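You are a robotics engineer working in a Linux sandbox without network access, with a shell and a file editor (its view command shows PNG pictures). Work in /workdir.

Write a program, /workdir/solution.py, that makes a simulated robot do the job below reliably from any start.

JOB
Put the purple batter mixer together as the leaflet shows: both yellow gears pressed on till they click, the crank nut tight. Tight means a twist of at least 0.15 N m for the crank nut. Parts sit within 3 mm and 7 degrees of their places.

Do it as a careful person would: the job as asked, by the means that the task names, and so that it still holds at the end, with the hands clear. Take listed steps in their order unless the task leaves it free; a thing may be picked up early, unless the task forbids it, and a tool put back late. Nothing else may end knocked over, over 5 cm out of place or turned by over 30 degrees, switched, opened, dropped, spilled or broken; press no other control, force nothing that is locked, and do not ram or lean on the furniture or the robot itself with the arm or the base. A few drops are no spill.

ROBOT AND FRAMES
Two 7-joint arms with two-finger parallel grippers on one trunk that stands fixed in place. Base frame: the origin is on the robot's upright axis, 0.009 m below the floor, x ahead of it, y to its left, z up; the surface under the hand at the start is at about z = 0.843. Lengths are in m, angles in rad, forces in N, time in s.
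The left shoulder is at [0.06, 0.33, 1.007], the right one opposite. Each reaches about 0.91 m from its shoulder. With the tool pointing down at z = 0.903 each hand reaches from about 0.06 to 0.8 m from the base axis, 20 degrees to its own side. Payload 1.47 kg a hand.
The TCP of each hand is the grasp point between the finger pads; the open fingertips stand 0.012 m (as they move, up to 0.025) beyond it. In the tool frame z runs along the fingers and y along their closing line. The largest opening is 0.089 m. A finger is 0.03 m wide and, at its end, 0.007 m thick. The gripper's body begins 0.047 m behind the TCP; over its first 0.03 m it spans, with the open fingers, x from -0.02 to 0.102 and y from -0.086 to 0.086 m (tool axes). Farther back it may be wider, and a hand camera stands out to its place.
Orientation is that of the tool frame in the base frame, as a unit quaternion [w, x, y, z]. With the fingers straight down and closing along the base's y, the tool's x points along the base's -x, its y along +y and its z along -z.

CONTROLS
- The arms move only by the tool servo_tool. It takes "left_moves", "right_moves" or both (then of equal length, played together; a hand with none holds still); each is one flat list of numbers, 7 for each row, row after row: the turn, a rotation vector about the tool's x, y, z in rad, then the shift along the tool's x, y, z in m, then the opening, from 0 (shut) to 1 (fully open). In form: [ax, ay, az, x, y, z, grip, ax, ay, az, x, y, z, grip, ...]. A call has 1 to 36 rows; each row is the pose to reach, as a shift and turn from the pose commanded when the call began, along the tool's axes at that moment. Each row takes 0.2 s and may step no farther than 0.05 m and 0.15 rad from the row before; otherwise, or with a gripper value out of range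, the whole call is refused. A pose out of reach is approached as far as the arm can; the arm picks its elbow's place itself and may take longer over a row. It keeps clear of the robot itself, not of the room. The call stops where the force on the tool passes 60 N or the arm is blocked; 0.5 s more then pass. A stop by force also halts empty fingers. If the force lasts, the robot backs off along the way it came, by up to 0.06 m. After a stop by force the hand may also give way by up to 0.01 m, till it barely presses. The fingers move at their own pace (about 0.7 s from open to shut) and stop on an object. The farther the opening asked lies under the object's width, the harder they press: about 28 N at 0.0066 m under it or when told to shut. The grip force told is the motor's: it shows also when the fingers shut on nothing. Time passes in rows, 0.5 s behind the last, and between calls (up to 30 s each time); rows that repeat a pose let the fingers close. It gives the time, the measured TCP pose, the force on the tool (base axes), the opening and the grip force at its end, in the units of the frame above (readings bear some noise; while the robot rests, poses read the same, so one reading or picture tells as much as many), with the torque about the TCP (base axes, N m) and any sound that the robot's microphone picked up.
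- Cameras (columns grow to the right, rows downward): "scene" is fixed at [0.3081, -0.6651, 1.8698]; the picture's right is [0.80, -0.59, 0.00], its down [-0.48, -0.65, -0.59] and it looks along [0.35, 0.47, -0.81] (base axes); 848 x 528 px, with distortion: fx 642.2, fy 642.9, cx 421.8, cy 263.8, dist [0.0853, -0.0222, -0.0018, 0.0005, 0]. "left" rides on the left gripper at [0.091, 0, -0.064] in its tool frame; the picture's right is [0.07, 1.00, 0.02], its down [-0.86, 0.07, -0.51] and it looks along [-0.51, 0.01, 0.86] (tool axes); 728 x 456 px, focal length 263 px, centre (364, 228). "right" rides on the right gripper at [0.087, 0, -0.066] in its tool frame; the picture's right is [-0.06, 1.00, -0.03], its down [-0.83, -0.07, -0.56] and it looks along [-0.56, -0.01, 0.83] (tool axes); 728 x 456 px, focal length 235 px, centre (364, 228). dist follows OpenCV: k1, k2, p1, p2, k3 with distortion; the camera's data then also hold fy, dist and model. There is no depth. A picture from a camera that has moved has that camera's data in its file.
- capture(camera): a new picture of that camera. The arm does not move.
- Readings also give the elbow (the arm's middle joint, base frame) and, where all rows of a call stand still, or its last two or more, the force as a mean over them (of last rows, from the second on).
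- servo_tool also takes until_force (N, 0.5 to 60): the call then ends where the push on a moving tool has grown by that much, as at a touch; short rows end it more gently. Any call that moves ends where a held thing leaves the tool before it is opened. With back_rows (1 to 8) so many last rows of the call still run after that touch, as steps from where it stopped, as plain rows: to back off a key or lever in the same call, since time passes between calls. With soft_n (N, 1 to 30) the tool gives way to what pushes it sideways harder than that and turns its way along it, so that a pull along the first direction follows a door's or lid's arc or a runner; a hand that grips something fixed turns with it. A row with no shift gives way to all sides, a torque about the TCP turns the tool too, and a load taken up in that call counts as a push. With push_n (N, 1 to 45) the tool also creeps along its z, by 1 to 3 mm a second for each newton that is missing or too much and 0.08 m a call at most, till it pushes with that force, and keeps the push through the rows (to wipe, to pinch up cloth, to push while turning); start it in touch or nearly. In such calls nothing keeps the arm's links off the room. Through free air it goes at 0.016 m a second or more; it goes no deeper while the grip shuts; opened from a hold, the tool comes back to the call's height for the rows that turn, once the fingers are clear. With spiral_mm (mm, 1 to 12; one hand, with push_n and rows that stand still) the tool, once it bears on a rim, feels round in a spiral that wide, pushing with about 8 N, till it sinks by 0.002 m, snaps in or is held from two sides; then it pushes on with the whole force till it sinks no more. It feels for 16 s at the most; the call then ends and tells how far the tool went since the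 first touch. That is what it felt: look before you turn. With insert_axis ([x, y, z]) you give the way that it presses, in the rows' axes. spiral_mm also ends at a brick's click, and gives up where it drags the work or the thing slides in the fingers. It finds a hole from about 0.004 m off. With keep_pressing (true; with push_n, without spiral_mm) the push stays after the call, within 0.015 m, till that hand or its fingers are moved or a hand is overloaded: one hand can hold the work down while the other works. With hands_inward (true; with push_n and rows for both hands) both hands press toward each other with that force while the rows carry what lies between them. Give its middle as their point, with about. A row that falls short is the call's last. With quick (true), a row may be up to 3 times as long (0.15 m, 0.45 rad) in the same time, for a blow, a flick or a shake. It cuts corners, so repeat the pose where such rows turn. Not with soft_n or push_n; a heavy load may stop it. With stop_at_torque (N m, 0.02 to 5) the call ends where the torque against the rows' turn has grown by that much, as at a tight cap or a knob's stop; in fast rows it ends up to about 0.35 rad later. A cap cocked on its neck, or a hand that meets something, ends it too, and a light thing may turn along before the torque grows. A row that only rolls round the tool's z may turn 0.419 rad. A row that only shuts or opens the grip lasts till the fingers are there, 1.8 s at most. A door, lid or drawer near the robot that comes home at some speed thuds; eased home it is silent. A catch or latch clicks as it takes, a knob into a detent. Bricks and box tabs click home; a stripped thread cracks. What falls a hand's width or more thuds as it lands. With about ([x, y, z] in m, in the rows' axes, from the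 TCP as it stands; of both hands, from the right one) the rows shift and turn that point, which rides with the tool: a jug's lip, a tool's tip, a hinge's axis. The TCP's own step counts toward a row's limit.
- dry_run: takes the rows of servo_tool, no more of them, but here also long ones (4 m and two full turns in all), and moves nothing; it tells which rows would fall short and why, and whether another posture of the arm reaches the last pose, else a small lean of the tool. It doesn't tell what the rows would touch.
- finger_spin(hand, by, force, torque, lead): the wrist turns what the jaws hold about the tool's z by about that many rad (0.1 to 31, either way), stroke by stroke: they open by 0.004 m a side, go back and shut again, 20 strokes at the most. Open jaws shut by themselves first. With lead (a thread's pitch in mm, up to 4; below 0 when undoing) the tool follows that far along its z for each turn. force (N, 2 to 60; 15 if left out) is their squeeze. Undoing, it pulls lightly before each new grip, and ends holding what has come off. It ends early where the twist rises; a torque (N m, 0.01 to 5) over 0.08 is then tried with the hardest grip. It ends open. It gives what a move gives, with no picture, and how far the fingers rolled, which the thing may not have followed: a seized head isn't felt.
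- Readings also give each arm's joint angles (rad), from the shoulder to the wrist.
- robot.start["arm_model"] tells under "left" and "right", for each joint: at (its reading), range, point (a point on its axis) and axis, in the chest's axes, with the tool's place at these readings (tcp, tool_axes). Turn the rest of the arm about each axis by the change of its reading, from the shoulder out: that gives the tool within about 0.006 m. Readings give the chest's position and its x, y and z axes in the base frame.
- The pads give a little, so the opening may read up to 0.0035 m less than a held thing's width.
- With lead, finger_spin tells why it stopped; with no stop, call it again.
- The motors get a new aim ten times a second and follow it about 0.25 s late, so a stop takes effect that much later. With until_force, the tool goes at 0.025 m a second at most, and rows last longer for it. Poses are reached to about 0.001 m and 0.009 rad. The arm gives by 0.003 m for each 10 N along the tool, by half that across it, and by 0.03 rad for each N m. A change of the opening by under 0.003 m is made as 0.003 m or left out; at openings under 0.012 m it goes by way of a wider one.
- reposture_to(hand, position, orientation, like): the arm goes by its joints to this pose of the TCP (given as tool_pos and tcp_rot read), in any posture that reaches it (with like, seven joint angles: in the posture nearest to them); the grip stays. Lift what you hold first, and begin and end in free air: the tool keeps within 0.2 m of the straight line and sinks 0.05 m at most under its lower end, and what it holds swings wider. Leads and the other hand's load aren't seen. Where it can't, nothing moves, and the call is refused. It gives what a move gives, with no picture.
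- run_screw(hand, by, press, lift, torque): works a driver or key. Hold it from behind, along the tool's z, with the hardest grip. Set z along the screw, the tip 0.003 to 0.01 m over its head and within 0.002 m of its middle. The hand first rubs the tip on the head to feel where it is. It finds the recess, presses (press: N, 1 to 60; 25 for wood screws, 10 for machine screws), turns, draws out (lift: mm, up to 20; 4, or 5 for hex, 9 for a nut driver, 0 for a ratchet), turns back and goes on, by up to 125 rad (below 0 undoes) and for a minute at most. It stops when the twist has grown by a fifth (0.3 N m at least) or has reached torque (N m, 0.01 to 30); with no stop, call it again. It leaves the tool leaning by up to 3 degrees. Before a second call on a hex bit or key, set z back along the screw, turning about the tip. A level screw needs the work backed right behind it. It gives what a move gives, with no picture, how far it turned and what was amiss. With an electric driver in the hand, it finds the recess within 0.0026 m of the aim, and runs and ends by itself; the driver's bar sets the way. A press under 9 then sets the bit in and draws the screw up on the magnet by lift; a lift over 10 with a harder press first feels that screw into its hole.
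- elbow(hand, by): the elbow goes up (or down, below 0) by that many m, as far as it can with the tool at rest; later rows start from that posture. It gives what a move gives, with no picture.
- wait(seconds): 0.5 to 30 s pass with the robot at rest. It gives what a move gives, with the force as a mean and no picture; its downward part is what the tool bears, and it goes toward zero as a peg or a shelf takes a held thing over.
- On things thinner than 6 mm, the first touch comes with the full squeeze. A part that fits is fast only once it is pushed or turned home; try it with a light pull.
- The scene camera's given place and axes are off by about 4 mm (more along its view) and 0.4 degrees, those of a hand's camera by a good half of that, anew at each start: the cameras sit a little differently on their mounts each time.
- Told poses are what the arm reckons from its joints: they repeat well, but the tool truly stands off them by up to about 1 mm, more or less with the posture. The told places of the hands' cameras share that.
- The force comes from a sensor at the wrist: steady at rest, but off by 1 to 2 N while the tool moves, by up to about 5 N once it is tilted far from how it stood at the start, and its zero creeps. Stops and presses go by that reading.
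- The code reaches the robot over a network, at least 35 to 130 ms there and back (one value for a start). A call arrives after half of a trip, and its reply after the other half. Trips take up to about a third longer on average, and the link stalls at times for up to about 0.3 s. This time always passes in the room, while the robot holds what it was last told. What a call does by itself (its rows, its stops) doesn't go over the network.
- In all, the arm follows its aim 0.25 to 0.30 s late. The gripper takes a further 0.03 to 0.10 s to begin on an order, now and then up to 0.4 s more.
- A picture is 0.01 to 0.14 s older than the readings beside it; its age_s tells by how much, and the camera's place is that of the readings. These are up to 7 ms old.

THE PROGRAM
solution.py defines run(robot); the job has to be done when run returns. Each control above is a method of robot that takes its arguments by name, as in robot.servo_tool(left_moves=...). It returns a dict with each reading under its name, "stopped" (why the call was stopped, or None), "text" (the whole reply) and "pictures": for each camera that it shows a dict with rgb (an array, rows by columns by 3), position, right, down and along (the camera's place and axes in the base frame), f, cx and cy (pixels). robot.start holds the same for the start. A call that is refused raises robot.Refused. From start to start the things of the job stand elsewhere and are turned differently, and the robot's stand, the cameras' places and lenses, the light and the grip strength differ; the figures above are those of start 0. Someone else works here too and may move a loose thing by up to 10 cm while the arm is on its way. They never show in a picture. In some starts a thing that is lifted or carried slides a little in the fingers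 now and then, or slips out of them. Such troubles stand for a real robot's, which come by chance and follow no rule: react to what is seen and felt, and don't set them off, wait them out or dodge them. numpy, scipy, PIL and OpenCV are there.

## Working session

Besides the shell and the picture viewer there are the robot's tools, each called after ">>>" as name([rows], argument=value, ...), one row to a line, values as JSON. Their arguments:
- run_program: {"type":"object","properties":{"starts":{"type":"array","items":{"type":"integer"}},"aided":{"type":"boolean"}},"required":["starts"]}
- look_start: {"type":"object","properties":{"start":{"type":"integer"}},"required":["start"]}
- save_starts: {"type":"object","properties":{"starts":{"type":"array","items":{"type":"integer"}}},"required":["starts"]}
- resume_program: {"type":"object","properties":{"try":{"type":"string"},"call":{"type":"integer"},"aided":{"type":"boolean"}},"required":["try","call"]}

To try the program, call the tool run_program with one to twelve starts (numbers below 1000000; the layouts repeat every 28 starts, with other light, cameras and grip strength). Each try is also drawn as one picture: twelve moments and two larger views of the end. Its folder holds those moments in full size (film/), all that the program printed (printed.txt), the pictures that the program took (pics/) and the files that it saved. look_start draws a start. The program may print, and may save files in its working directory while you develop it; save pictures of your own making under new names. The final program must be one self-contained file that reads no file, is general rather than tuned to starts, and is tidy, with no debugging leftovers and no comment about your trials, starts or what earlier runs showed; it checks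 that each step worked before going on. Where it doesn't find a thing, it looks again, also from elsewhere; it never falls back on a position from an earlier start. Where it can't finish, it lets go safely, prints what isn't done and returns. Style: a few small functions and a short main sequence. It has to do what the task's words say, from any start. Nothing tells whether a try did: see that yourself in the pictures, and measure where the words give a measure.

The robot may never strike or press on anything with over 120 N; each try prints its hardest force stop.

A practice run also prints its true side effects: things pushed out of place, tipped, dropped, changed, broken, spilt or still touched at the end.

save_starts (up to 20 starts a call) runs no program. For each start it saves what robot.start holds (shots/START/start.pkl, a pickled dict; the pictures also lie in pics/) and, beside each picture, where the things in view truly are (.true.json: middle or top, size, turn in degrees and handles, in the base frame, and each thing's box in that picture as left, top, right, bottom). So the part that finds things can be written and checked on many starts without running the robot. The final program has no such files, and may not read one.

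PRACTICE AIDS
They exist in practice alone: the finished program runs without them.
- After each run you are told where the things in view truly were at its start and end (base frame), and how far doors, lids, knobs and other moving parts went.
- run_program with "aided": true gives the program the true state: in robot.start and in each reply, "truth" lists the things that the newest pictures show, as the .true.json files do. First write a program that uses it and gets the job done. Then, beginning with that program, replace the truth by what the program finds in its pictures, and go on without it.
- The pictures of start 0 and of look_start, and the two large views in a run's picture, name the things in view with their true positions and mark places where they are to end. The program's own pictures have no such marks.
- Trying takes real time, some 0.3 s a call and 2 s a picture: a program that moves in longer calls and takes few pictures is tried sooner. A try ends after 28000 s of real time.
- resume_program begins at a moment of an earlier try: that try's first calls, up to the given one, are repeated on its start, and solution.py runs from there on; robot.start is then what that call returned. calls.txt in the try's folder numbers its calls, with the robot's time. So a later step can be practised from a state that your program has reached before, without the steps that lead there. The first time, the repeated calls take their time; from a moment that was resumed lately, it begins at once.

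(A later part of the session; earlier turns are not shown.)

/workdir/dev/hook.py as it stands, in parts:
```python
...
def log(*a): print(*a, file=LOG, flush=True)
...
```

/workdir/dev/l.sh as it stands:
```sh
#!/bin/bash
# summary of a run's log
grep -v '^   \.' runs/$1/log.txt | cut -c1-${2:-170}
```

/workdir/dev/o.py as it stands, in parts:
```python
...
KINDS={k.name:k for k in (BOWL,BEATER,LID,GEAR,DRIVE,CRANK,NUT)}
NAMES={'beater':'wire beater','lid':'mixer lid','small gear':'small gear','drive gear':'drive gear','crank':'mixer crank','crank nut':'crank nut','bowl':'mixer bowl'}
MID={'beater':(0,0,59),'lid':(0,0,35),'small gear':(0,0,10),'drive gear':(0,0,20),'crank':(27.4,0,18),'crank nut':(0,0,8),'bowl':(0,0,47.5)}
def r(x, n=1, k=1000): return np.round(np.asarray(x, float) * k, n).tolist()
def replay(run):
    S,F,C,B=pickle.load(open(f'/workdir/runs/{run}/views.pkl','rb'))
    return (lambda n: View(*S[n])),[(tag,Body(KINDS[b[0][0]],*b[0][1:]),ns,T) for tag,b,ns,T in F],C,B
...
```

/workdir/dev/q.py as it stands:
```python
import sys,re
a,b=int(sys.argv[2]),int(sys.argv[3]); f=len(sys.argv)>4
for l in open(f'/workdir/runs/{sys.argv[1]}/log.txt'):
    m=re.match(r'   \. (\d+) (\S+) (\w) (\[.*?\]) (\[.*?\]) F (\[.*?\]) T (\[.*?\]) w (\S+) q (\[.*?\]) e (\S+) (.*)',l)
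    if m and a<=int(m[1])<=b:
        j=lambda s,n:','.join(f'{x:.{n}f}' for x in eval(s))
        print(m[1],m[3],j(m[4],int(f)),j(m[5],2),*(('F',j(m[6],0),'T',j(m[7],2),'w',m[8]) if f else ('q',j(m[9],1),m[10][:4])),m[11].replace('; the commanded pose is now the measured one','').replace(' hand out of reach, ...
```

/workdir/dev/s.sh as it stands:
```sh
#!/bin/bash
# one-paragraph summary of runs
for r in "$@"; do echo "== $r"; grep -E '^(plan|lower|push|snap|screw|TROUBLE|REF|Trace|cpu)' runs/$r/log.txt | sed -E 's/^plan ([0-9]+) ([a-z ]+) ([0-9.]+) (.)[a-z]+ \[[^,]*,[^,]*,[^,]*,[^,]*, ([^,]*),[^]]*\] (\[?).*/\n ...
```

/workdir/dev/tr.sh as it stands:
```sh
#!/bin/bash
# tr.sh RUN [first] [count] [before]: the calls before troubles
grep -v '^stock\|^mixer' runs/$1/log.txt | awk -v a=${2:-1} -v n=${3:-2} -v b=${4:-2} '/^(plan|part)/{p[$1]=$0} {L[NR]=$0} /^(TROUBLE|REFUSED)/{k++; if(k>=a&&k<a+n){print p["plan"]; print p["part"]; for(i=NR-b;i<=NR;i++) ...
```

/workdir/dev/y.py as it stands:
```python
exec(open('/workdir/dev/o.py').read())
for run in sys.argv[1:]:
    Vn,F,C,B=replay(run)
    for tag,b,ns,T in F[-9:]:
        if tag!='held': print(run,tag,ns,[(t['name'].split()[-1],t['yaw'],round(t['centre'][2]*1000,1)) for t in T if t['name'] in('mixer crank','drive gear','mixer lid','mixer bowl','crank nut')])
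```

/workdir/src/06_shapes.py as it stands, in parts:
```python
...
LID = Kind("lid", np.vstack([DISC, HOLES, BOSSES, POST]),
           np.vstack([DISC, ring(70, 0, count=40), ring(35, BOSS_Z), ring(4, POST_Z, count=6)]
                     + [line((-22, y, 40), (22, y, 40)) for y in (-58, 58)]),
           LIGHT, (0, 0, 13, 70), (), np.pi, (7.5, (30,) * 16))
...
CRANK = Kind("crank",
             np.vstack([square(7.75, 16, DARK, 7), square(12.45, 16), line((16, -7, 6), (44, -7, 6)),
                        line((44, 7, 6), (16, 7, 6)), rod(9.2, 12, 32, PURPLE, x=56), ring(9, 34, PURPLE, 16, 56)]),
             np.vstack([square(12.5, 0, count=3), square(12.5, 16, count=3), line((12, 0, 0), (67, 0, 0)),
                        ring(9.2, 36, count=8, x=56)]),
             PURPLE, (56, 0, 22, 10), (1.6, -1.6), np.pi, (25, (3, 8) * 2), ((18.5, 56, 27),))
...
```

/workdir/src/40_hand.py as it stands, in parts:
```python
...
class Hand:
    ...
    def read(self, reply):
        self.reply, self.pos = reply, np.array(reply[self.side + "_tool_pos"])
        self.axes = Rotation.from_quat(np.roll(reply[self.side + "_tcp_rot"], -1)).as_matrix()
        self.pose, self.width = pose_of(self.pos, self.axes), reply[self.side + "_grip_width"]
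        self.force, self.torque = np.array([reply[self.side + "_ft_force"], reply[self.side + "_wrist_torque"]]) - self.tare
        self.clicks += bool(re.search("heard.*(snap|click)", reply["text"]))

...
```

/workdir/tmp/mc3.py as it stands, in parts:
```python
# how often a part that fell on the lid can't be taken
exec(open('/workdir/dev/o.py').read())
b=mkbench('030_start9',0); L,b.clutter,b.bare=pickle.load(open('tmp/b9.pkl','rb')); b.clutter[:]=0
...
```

```bash
cd /workdir; bash dev/s.sh 031_start24 031_start6 031_start14 031_start20 031_start16 | cut -c1-1500
```

```text
== 031_start24
 110 beater c2.1 r -0.6 | 123 beater c9.2 l 0.0> | 153 beater c5.0 r 1.0 lower 0.1 home 0.1 | 208 beater c13.3 l -0.3> | 237 beater c4.2 r 1.08 lower 4.9 home 2.8 | 289 lid c0.3 r 0.0 | 301 lid c0.4 r 0.0 lower 0.9 home 0.8 | 340 small gear c0.5 r 0.0 lower 1.6 snap_on -0.1 | 382 small gear c0.6 r 0.0 lower 1.3 snap_on -2.1 | 424 drive gear c5.0 l 0.0> | 458 drive gear c0.6 r 0.0 lower -0.3 home -0.1 | 500 crank c1.2 r 0.0 lower 1.8 home 1.9 | 539 crank nut c5.0 r 0.25> | 564 crank nut c0.6 r 0.0 lower 6.2 screw_on -2.4 cpu 106.81878736899999 
cal [-0.0, -0.6, -0.4] skew -0.2 skew -0.0 skew -6.9 skew 0.2 
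== 031_start6
 112 beater c9.3 r -0.3> | 140 beater c3.0 l 1.16 lower -0.3 home -0.3 | 188 beater c17.2 l -0.3> | 215 beater c4.2 r 1.0 lower -0.9 home -1.0 | 264 lid c0.3 r 0.0 lower 0.1 home -0.0 | 303 small gear c0.7 r 0.0 lower 2.1 snap_on -0.9 | 340 small gear c4.7 l 0.0> | 372 small gear c0.6 r 0.0 lower 1.5 snap_on -2.3 | 416 drive gear c4.9 l 0.25> | 433 drive gear c5.0 l 0.45> | 456 drive gear c0.6 r 0.0 lower 1.9 home 1.8 | 502 crank c0.9 r 0.0 lower 13.7 home -0.3 | 541 crank nut c27.8 r 0.12 lower 8.3 screw_on -4.9 cpu 133.065805974 
cal [0.3, -0.6, -0.1] skew -0.9 skew -0.5 skew 8.4 skew -1.4 
== 031_start14
 115 beater c6.3 l -0.3> | 144 beater c2.1 r 1.0 TROUBLE 167 the part slipped out of the fingers | 240 beater c6.2 l -0.3> | 268 beater c1.8 r 1.08 TROUBLE 293 the part slipped out of the fingers | 363 beater c8.5 l -0.6> | 391 beater c2.2 r 1.0 lower 0.3 home 0.3 | 431 beater c10.4 r 0.0> | 456 beater c8.7 r -0.3> | 479 beater c8.7 r -0.3> | 503 beater c7.8 r -0.3> | 526 beater c6.9 l -0.3> TROUBLE 551 the fingers didn't get the beater | 619 beater c7.0 l 1.0 lower 3.2 home 2.9 | 664 lid c0.3 r 0.0 lower 9.0 TROUBLE 716 the lid doesn't go home TROUBLE 788 the mixer isn't to be seen | 788 lid c0.6 l 0.0 home -0.1 | 812 small gear c0.6 r 0.0 lower 1.7 snap_on -1.4 | 859 small gear c1.3 l 0.0 TROUBLE 878 the fingers didn't get the small gear | 958 small gear c1.8 l 0.0 lower 2.8 snap_on -1.5 | 1004 drive gear c5.2 r 0.65> | 1039 drive gear c0.9 r 0.0 lower 2.4 home 2.3 | 1077 crank c14.2 l 0.0 lower 16.2 TROUBLE 1127 the crank doesn't go home | 1193 crank c3.2 l 0.12 home 1.7 | 1218 crank nut c0.6 l 0.0 lower 7.2 screw_on -2.3 cpu 226.74256867000003 
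cal [0.6, 0.9, 0.8] skew 4.0 skew 4.5 skew 3.8 skew -1.1 
== 031_start20
 120 beater c10.8 l -0.3> | 149 beater c3.1 l 1.0 lower -0.4 home -0.4 | 202 beater c13.1 l -0.6> | 231 beater c2.0 r 1.08 lower 7.3 home -0.4 | 284 lid c0.2 r 0.0 lower 0.4 home 0.4 | 341 small gear c1.1 l 0.0 lower 1.6 snap_on -0.6 | 397 small gear c2.2 r 0.0 TROUBLE 416 the fingers didn't get the small gear | 493 small gear c7.0 r 1.0> | 526 small gear c0.9 l 0.0 lower 1.7 snap_on -1.6 | 572 drive gear c1.6 r 0.0 lower 1.0 home 0.7 | 617 crank c0.7 r 0.0 lower 0.9 home 1.0 | 667 crank nut c1.1 l 0.0 lower 6.7 screw_on -1.6 cpu 168.461263169 
cal [0.6, 0.6, 0.5] skew 3.3 skew 2.8 skew 3.1 skew -0.2 
== 031_start16
 125 beater c7.5 l -0.3> | 153 beater c5.0 l 1.0 lower -0.7 home -0.6 | 193 beater c7.2 l 0.0> | 219 beater c7.5 l 0.0> | 243 beater c6.4 l 0.0> | 267 beater c2.6 r 1.16 lower -0.6 home -0.2 | 313 lid c0.2 l 0.0 lower 1.0 home 0.9 | 358 small gear c6.9 r 0.45> | 388 small gear c0.6 l 0.0 lower 0.0 snap_on -2.6 | 435 small gear c7.7 l 0.45> | 464 small gear c0.6 r 0.0 lower 0.5 snap_on -3.0 | 515 drive gear c7.8 l 0.25> | 544 drive gear c0.7 l 0.0 lower -1.1 home -1.0 | 582 crank c1.9 l 0.0 lower -0.7 home -0.8 | 621 crank nut c0.6 r 0.0 lower 5.7 screw_on -1.5 cpu 131.10601444 
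cal [-0.4, 0.1, -0.4] skew -3.2 skew -4.3 skew -6.8 skew -1.3 
```

```bash
cd /workdir && cat dev/n.py; python3 dev/n.py 031_start6 | cut -c1-150 | (head -8; echo ...; tail -22); python3 dev/y.py 031_start6
```

```text
import sys,re,numpy as np
L=open(f'/workdir/runs/{sys.argv[1]}/log.txt').read().split('\n')
i=max(k for k,l in enumerate(L) if l.startswith('lower')); tot=0; prev=None; rows=[]
for l in L[i-1:]:
    if l.startswith('screw_on'): break
    m=re.match(r'   \. (\d+) (\S+) (\w) (\[.*?\]) (\[.*?\]) F (\[.*?\]) T (\[.*?\]) w (\S+) q (\[.*?\]) e (\S+) (.*)',l)
    if not m: continue
    p,a,F,T=(eval(m[k]) for k in (4,5,6,7)); q=eval(m[9])[6]
    if prev is not None and (F[2]>4 or 'torque' in m[11]): tot+=(prev-a[0]+0.2)%(2*np.pi)-0.2; rows.append(f'{m[1]} tot {tot:.1f} z {p[2]} F {F[0]:.0f},{F[1]:.0f},{F[2]:.0f} Tz {T[2]} w {m[8]} {m[11][:70] if "stopped" in m[11] or "heard" in m[11] else ""}')
    prev=a[0]
n=int(sys.argv[2]) if len(sys.argv)>2 else 8
print('\n'.join(rows[:-4:max(1,len(rows)//n)]+rows[-4:]))
581 tot -0.0 z 935.7 F -3,-1,10 Tz 0.0 w 25.0 
650 tot 43.1 z 925.6 F -0,-0,-1 Tz -0.04 w 24.2 ['stopped in row 30 (right hand): the torque grew by the amount asked;
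702 tot 43.8 z 922.7 F -0,-0,18 Tz 0.05 w 24.2 
764 tot 44.4 z 926.3 F -0,-0,12 Tz -0.02 w 25.0 
826 tot 45.2 z 926.6 F -2,-0,10 Tz -0.03 w 25.0 
883 tot 46.0 z 926.3 F -1,-1,12 Tz -0.05 w 25.0 
935 tot 46.5 z 922.7 F 0,-0,18 Tz 0.11 w 24.2 
990 tot 47.0 z 923.3 F -2,-0,20 Tz -0.03 w 24.2 
...
031_start6 part [76, 77, 78] [('bowl', 73.0, 793.0), ('lid', -108.0, 872.0), ('gear', 162.0, 873.0), ('crank', 121.0, 763.0), ('nut', -79.0, 752.0)]
031_start6 mixer [79, 80, 81] [('bowl', 73.0, 793.0), ('lid', -108.0, 872.0), ('gear', 162.0, 873.0), ('crank', 72.0, 941.0), ('nut', -79.0, 752.0)]
031_start6 part [82, 83, 84] [('bowl', 73.0, 793.0), ('lid', -108.0, 872.0), ('gear', 163.0, 873.0), ('crank', 73.0, 895.0), ('nut', -79.0, 752.0)]
031_start6 mixer [85, 86, 87] [('bowl', 73.0, 793.0), ('lid', -108.0, 872.0), ('gear', 163.0, 873.0), ('crank', 73.0, 895.0), ('nut', -50.0, 936.0)]
031_start6 mixer [88, 89, 90] [('bowl', 72.0, 793.0), ('lid', -101.0, 872.0), ('gear', 171.0, 873.0), ('crank', 81.0, 895.0), ('nut', 15.0, 903.0)]
031_start6 mixer [91, 92, 93] [('bowl', 70.0, 793.0), ('lid', -110.0, 872.0), ('gear', 163.0, 873.0), ('crank', 73.0, 895.0), ('nut', 6.0, 903.0)]
```

```bash
cd /workdir && bash dev/l.sh 031_start14 175 | grep -v '^stock' | sed -n '/^plan 431/,/^plan 788/p' | sed -E 's/\[([0-9]+, ){4,}[0-9]+\]//; s/, /,/g'; bash dev/tr.sh 031_start14 6 2 2;  bash dev/tr.sh 031_start20 1 1 2
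```

```text
plan 431 beater 10.4 right [0.39,0.11,0.73,6.01,0.0,0.0] [0.42,-0.28,0.74,0.98,0.0,-0.0]
part [78,79,80] beater at [401.0,105.0,711.0] yaw 64 tilt 102 ERR [0.6,1.3,-0.2] true yaw -16.0 tilt 101 moved [-0.5,0.5,-1.3] 0.55
plan 456 beater 8.7 right [0.44,-0.25,0.73,0.99,-0.3,0.0] [0.48,-0.25,0.74,0.99,-0.3,0.0]
part [81,82,83] beater at [434.0,-265.0,711.0] yaw 131 tilt 102 ERR [1.5,0.7,-0.2] true yaw 52.0 tilt 101 moved [2.5,-1.4,1.0] 0.61
plan 479 beater 8.7 right [0.48,-0.25,0.73,0.99,-0.3,0.0] [0.48,-0.25,0.74,0.99,-0.3,0.0]
part [84,85,86] beater at [468.0,-272.0,711.0] yaw 139 tilt 102 ERR [1.9,-0.7,-0.3] true yaw 59.0 tilt 101 moved [-4.1,-5.9,-0.2] 0.52
plan 503 beater 7.8 right [0.48,-0.25,0.73,1.0,-0.3,0.0] [0.44,-0.25,0.74,1.0,-0.3,-0.0]
part [87,88,89] beater at [467.0,-271.0,711.0] yaw 133 tilt 102 ERR [1.4,-0.4,-0.3] true yaw 54.0 tilt 101 moved [-4.6,-6.4,0.3] 0.56
plan 526 beater 6.9 left [0.44,-0.25,0.73,1.0,-0.3,0.0] [0.44,0.22,0.74,-0.89,-0.3,-0.0]
part [90,91,92] beater at [425.0,-273.0,711.0] yaw 138 tilt 102 ERR [-0.6,-0.6,-0.3] true yaw 57.0 tilt 101 moved [-6.8,-7.9,0.9] 0.48
TROUBLE 551 the fingers didn't get the beater
mixer  bowl at [494.0,-19.0,741.0] yaw 36 tilt 0 ERR [0.6,0.9,0.7] true yaw -144.0 tilt 0 moved 0.
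plan 619 beater 7.0 left [0.44,-0.25,0.73,-2.03,1.0,0.0] 
part [109,110,111] beater at [426.0,-277.0,711.0] yaw 141 tilt 102 ERR [-0.2,-1.9,-0.3] true yaw 62.0 tilt 101 moved [-1.3,-1.5,-0.3] 0.62
mixer [112,113,114] bowl at [492.0,-19.0,740.0] yaw 36 tilt 0 ERR [-0.7,0.6,0.1] true yaw -144.0 tilt 0 moved 1.5 skew 0.0 0.84
held 114 beater at [467.0,-38.0,877.0] yaw 21 tilt 0 ERR [-0.0,-0.5,0.6] true yaw 66.0 tilt 1 slid [-0.2,-0.5,-0.1] [0.7,-1.0,0.3] 0.69
lower 658 [0.5,-0.0,3.2]
push_home 662 [0.6,-0.1,2.9]
plan 664 lid 0.3 right [0.62,-0.16,0.75,1.18,0.0,0.0] 
part [115,116,117] lid at [622.0,-163.0,730.0] yaw 82 tilt 0 ERR [1.2,-0.2,0.8] true yaw -98.0 tilt 0 moved [-0.4,0.1,-0.2] 0.75
mixer [118,119,120] bowl at [494.0,-19.0,741.0] yaw 36 tilt 0 ERR [1.0,1.0,1.0] true yaw -144.0 tilt 0 moved 2.0 skew 0.0 0.75
held 120 lid at [491.0,-17.0,846.0] yaw 32 tilt 0 ERR [-1.0,2.3,-1.8] true yaw -144.0 tilt 1 slid [0.1,-3.1,8.4] [-0.3,-0.3,55.6] 0.46
lower 708 [0.1,0.3,9.0]
TROUBLE 716 the lid doesn't go home
TROUBLE 788 the mixer isn't to be seen
plan 788 lid 0.6 left [0.5,-0.02,0.83,3.93,0.0,0.0] 
plan 859 small gear 1.3 left [0.61,-0.05,0.73,0.0,0.0,0.0] 
 small gear at [613.0,-51.0,707.0] yaw 142 tilt 0 ERR [35.8,39.8,0.1] true yaw -125.0 tilt 0 moved [-0.9,-0.5,-0.6] 0.48
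877 1724.3 l [612.4,-50.9,732.3] [-0.004,0.002,0.002] F [-0.1,0.4,0.6] w 32.4 q [0.5,1.0,0.2,1.2,-0.2,0.9,0.7] e 1.121 
878 1725.7 l [612.4,-50.9,732.4] [-0.004,0.002,0.002] F [-0.2,0.6,0.7] w 0.0 q [0.5,1.0,0.2,1.2,-0.2,0.9,0.7] e 1.121 
TROUBLE 878 the fingers didn't get the small gear
plan 1077 crank 14.2 left [0.7,0.18,0.73,-0.13,0.0,0.0] 
 crank at [693.0,155.0,714.0] yaw -98 tilt 0 ERR [0.7,-0.1,0.3] true yaw -98.0 tilt 0 moved [0.7,0.7,-1.8] 0.80
1126 2206.4 l [499.1,-20.8,849.7] [-0.904,-0.007,-0.003] F [-2.9,1.5,3.6] w 23.6 q [0.5,0.4,0.2,1.8,-0.1,0.9,-0.2] e 1.2491 
1127 2208.4 l [499.0,-20.8,849.7] [-0.902,-0.006,-0.001] F [-0.5,1.0,0.3] w 23.6 q [0.5,0.4,0.2,1.8,-0.1,0.9,-0.2] e 1.2491 
TROUBLE 1127 the crank doesn't go home
plan 397 small gear 2.2 right [0.69,-0.17,0.69,2.36,0.0,0.0] 
 small gear at [688.0,-171.0,665.0] yaw 22 tilt 0 ERR [-37.3,-60.9,0.5] true yaw 112.0 tilt 0 moved [-1.1,0.0,2.1] 0.46
415 865.2 r [687.6,-170.9,689.3] [2.353,0.004,0.002] F [0.1,-0.2,0.2] w 32.4 q [0.3,1.0,-0.1,1.4,0.1,0.8,-2.1] e 1.1219 
416 866.6 r [687.5,-170.9,689.1] [2.353,0.004,0.002] F [0.0,0.1,0.2] w 0.0 q [0.3,1.0,-0.1,1.4,0.1,0.8,-2.1] e 1.1219 
TROUBLE 416 the fingers didn't get the small gear
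```

```bash
cd /workdir && bash dev/l.sh 031_start14 175 | grep -v '^stock' | sed -n '/^plan 1039/,/^plan 1218/p' | sed -E 's/\[([0-9]+, ){4,}[0-9]+\]//; s/, /,/g' | grep -v "^part\|^plan"; python3 dev/q.py 031_start14 1117 1127 f | cut -c1-90; python3 - <<'E'
exec(open('/workdir/dev/o.py').read())
for run in ('031_start14','031_start24'):
    Vn,F,C,B=replay(run)
    for tag,b,ns,T in F:
        if tag=='part' and b.kind is LID: print(run,ns,[(t['name'],r(t['centre']),t['tilt']) for t in T if 'beater' in t['name'][4:] or 'lid' in t['name']])
        if b.kind is CRANK: print(tag,ns,[(t['name'][-5:],r(t['centre']),t['yaw'],t['tilt']) for t in T if t['name'] in('drive gear','mixer crank')])
E
python3 dev/q.py 031_start6 640 672 f | cut -c1-110
```

```text
mixer [177,178,179] bowl at [497.0,-19.0,741.0] yaw 38 tilt 0 ERR [2.5,1.2,1.3] true yaw -146.0 tilt 0 moved 1.5 skew 2.2 0.90
held 179 drive gear at [497.0,-20.0,871.0] yaw 128 tilt 0 ERR [1.5,0.4,3.6] true yaw 128.0 tilt 1 slid [0.1,0.3,3.3] [-0.1,-1.0,-10.5] 0.35
lower 1073 [0.2,0.2,2.4]
push_home 1075 [0.4,0.3,2.3]
mixer [183,184,185] bowl at [498.0,-20.0,741.0] yaw 39 tilt 0 ERR [2.9,-0.1,0.8] true yaw -146.0 tilt 0 moved 1.4 skew 3.1 0.93
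held 185 crank at [476.0,-34.0,873.0] yaw -141 tilt 0 ERR [-0.6,-1.2,4.1] true yaw -142.0 tilt 1 slid [-0.0,0.2,-0.1] [0.0,0.0,-10.0] 0.30
lower 1119 [-0.8,-0.2,16.2]
TROUBLE 1127 the crank doesn't go home
mixer  bowl at [498.0,-19.0,741.0] yaw 40 tilt 0 ERR [2.3,1.5,1.2] true yaw -146.0 tilt 0 m
push_home 1216 [1.0,-2.3,1.7]
1117 l 499.4,-20.1,893.4 -0.91,0.00,-0.00 F -0,1,-0 T -0.13,-0.04,0.00 w 23.6 
1118 l 499.4,-19.8,883.2 -0.91,0.00,-0.00 F -0,1,-0 T -0.13,-0.02,0.00 w 23.6 
1119 l 498.4,-20.3,862.4 -0.91,-0.00,-0.00 F 0,1,1 T -0.14,0.07,0.00 w 23.6 ["stopped in r
1120 l 498.8,-21.0,862.4 -0.91,-0.00,-0.01 F -3,3,6 T -0.04,0.21,-0.01 w 23.6 
1121 l 498.6,-20.8,862.4 -0.91,-0.00,-0.00 F -0,1,0 T -0.11,0.02,-0.01 w 23.6 
1122 l 498.8,-21.0,862.3 -0.91,-0.01,-0.00 F -2,2,5 T -0.07,0.15,-0.02 w 23.6 
1123 l 499.5,-20.9,862.8 -0.90,-0.01,-0.00 F -0,0,1 T -0.13,0.05,0.00 w 23.6 
1124 l 498.7,-21.0,849.8 -0.91,-0.00,-0.00 F -4,1,6 T -0.12,0.21,-0.02 w 23.6 
1125 l 498.8,-20.6,849.7 -0.91,-0.01,-0.00 F -3,0,1 T -0.10,0.13,0.00 w 23.6 
1126 l 499.1,-20.8,849.7 -0.90,-0.01,-0.00 F -3,2,4 T -0.14,0.11,-0.02 w 23.6 
1127 l 499.0,-20.8,849.7 -0.90,-0.01,-0.00 F -0,1,0 T -0.20,0.02,-0.01 w 23.6 
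031_start14 [115, 116, 117] [('wire beater', [466.0, -39.0, 755.0], 0), ('wire beater', [519.0, -1.0, 755.0], 0), ('mixer lid', [621.0, -163.0, 729.0], 0)]
031_start14 [137, 138, 139] [('wire beater', [469.0, -39.0, 755.0], 3), ('wire beater', [521.0, -1.0, 755.0], 1), ('mixer lid', [495.0, -20.0, 808.0], 0)]
part [180, 181, 182] [(' gear', [496.0, -19.0, 809.0], 127.0, 0), ('crank', [692.0, 155.0, 714.0], -98.0, 0)]
held [185] [(' gear', [496.0, -19.0, 809.0], 127.0, 0), ('crank', [477.0, -33.0, 869.0], -142.0, 1)]
part [202, 203, 204] [(' gear', [497.0, -20.0, 810.0], 128.0, 1), ('crank', [476.0, -36.0, 828.0], -142.0, 4)]
031_start24 [46, 47, 48] [('wire beater', [618.0, -179.0, 785.0], 0), ('wire beater', [588.0, -238.0, 785.0], 0), ('mixer lid', [425.0, -338.0, 759.0], 0)]
031_start24 [49, 50, 51] [('wire beater', [618.0, -179.0, 785.0], 0), ('wire beater', [588.0, -238.0, 785.0], 0), ('mixer lid', [425.0, -338.0, 759.0], 0)]
part [76, 77, 78] [(' gear', [602.0, -208.0, 839.0], 64.0, 0), ('crank', [607.0, -368.0, 744.0], -33.0, 0)]
held [81] [(' gear', [602.0, -208.0, 839.0], 64.0, 0), ('crank', [614.0, -185.0, 899.0], 63.0, 0)]
640 r 631.0,-133.3,927.0 0.12,0.13,0.00 F 0,-2,7 T 0.10,-0.09,0.01 w 24.6 
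641 r 633.3,-130.2,926.4 -1.32,0.12,0.01 F -1,-2,6 T -0.11,0.00,-0.01 w 24.2 
642 r 636.0,-130.8,926.1 -2.33,0.11,0.01 F 0,-0,6 T 0.01,0.12,-0.01 w 24.2 
643 r 637.5,-130.2,926.2 -2.33,0.12,0.01 F -1,-0,1 T 0.06,-0.03,-0.02 w 24.2 
644 r 637.6,-130.2,925.2 -2.33,0.12,0.01 F 0,-0,-1 T 0.05,0.06,-0.02 w 36.3 
645 r 630.8,-133.3,927.1 0.36,0.12,0.00 F 0,-0,-1 T 0.07,-0.01,0.00 w 36.3 
646 r 638.5,-133.6,927.6 3.00,0.12,0.00 F 0,-0,-1 T 0.06,0.07,-0.02 w 36.3 
647 r 638.1,-133.2,927.5 3.00,0.12,0.00 F -0,1,-2 T 0.05,0.04,-0.03 w 24.6 
648 r 638.0,-133.4,927.2 3.00,0.11,-0.01 F 0,0,10 T 0.05,0.06,-0.04 w 24.6 
649 r 634.9,-136.1,926.0 1.56,0.13,-0.01 F 2,0,8 T 0.11,0.00,-0.01 w 24.6 
650 r 631.1,-133.8,925.6 0.20,0.13,0.00 F -0,-0,-1 T 0.09,-0.06,-0.04 w 24.2 ['stopped in row 30 (right hand):
651 r 631.4,-133.8,925.6 0.20,0.14,0.00 F -2,-1,4 T 0.06,0.03,-0.02 w 24.2 
652 r 631.1,-133.8,925.5 0.20,0.15,0.00 F -1,-2,12 T 0.06,-0.01,-0.01 w 24.2 
653 r 631.2,-133.8,923.7 0.20,0.16,0.00 F -2,-2,19 T 0.02,-0.10,-0.02 w 24.2 
654 r 631.4,-133.7,923.3 0.18,0.15,0.01 F -1,-2,18 T -0.01,-0.12,0.04 w 24.2 
655 r 630.9,-133.5,923.2 0.15,0.15,0.01 F 1,-1,18 T 0.05,-0.15,0.05 w 24.2 
656 r 631.1,-133.4,922.8 0.13,0.14,0.01 F 0,-0,17 T 0.01,-0.09,0.16 w 24.6 
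657 r 631.1,-133.4,922.3 0.11,0.14,0.01 F -0,-0,18 T -0.02,-0.08,0.18 w 24.6 
658 r 631.7,-133.2,922.3 0.11,0.12,0.01 F -1,-0,2 T 0.12,-0.06,0.04 w 24.6 
659 r 630.3,-133.4,920.3 0.10,0.12,0.01 F -0,-0,-2 T 0.06,-0.09,-0.01 w 36.3 
660 r 638.2,-134.4,927.8 3.00,0.12,0.00 F 0,-0,-2 T 0.07,0.04,-0.03 w 36.3 
661 r 638.0,-133.7,928.4 3.00,0.12,0.00 F 0,2,-1 T 0.05,0.04,-0.02 w 25.0 
662 r 637.8,-133.5,928.1 3.00,0.11,-0.00 F 1,2,11 T 0.06,0.04,-0.03 w 25.0 
663 r 636.8,-133.4,919.2 3.00,0.10,-0.00 F 0,2,16 T 0.06,0.02,-0.04 w 25.0 
664 r 636.8,-133.4,918.8 2.98,0.11,0.00 F 1,0,16 T 0.09,-0.01,0.04 w 25.0 
665 r 637.9,-133.3,918.8 2.98,0.12,0.01 F -1,0,1 T 0.13,-0.01,-0.02 w 25.0 
666 r 637.7,-134.3,918.1 2.98,0.12,0.01 F 0,-0,-1 T 0.04,0.03,-0.02 w 36.7 
667 r 638.1,-133.6,926.5 3.00,0.12,0.01 F 0,-0,-2 T 0.07,0.06,-0.02 w 36.7 
668 r 638.1,-133.3,926.7 3.00,0.12,0.01 F 0,0,-1 T 0.09,0.03,-0.01 w 25.0 
669 r 637.9,-133.4,926.7 3.00,0.12,0.00 F 0,0,4 T 0.07,0.10,-0.01 w 25.0 
670 r 637.8,-133.5,926.6 3.00,0.11,0.00 F 0,-0,12 T 0.09,0.11,-0.02 w 25.0 
671 r 637.6,-133.4,919.3 3.00,0.11,-0.00 F -1,0,17 T 0.00,0.08,-0.05 w 25.0 
672 r 637.4,-133.8,917.6 2.98,0.10,-0.00 F 3,1,14 T -0.04,0.05,-0.07 w 25.0 
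```

```bash
cd /workdir && cat > dev/n2.py <<'E'
# last readings of the nut phase: push, raw Tz, z
import sys,re
for run in sys.argv[1:]:
    L=open(f'/workdir/runs/{run}/log.txt').read().split('\n')
    ks=[k for k,l in enumerate(L) if l.startswith('screw_on')]
    if not ks: continue
    out=[]
    for l in L[ks[-1]-17:ks[-1]]:
        m=re.match(r'   \. (\d+) (\S+) (\w) (\[.*?\]) (\[.*?\]) F (\[.*?\]) T (\[.*?\]) w',l)
        if m: out.append(f'{eval(m[6])[2]:.0f}/{eval(m[7])[2]*100:.0f}')
    print(run[4:],' '.join(out))
E
python3 dev/n2.py 027_start8 027_start12 028_start25 028_start1 028_start2 031_start24 031_start6 031_start14 031_start20 031_start16; python3 dev/y.py 031_start24 | tail -4 | cut -c12-
```

```text
start8 1/1 9/0 9/3 9/3 1/0 4/0 12/1 20/1 21/11 21/13 21/14 21/14 21/16 21/16 21/15 20/21 20/38
start12 10/-3 2/-4 0/-6 0/4 0/4 11/6 1/-7 4/-6 12/2 20/0 21/9 20/12 20/13 19/14 19/13 18/12 18/36
start25 1/2 1/0 1/-1 1/0 1/-1 10/-5 1/-7 3/-3 12/-3 21/-3 21/10 20/11 20/11 21/9 20/38 20/-7 1/-5
start1 0/1 0/2 10/0 1/-1 5/1 12/-2 20/-6 20/5 1/1 4/1 12/0 20/-4 20/11 19/21 18/25 18/-7 1/1
start2 8/-2 9/-1 2/-2 -0/-2 0/-2 0/-2 10/-2 9/-2 0/0 4/-2 13/-3 20/-7 19/10 18/18 17/23 18/-8 2/-2
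start24 8/0 2/-1 0/-2 -0/-1 0/-1 0/-2 10/-1 9/-1 8/-1 8/3 1/-3 4/-1 11/3 20/11 19/21 19/6 0/-2
start6 12/-4 20/-4 19/2 2/-4 -1/-3 -1/-3 -1/-3 9/-3 -1/-8 4/-7 12/-3 19/-1 19/9 17/16 17/20 18/-5 1/0
start14 1/0 1/-1 1/0 10/-1 1/-4 4/-4 11/-2 20/0 19/4 1/-3 4/-2 13/0 20/4 20/7 19/21 19/-1 0/-2
start20 3/1 0/1 0/0 0/1 0/1 10/0 11/1 8/5 1/-3 4/-2 11/-2 19/-5 20/16 18/21 18/31 18/-6 0/4
start16 7/2 7/3 2/1 -0/1 -0/1 -1/1 -0/1 10/1 10/1 7/2 -0/-3 4/-1 11/-3 19/-4 19/30 19/-10 2/1
 part [85, 86, 87] [('bowl', -117.0, 771.0), ('lid', -117.0, 839.0), ('gear', 64.0, 840.0), ('crank', 64.0, 858.0), ('nut', 12.0, 735.0)]
 mixer [88, 89, 90] [('bowl', -117.0, 771.0), ('lid', -117.0, 839.0), ('gear', 64.0, 840.0), ('crank', 64.0, 858.0), ('nut', -77.0, 898.0)]
 mixer [91, 92, 93] [('bowl', -117.0, 771.0), ('lid', -123.0, 839.0), ('gear', 58.0, 839.0), ('crank', 58.0, 859.0), ('nut', 119.0, 866.0)]
 mixer [94, 95, 96] [('bowl', -117.0, 771.0), ('lid', -116.0, 839.0), ('gear', 65.0, 839.0), ('crank', 65.0, 859.0), ('nut', 125.0, 866.0)]
```

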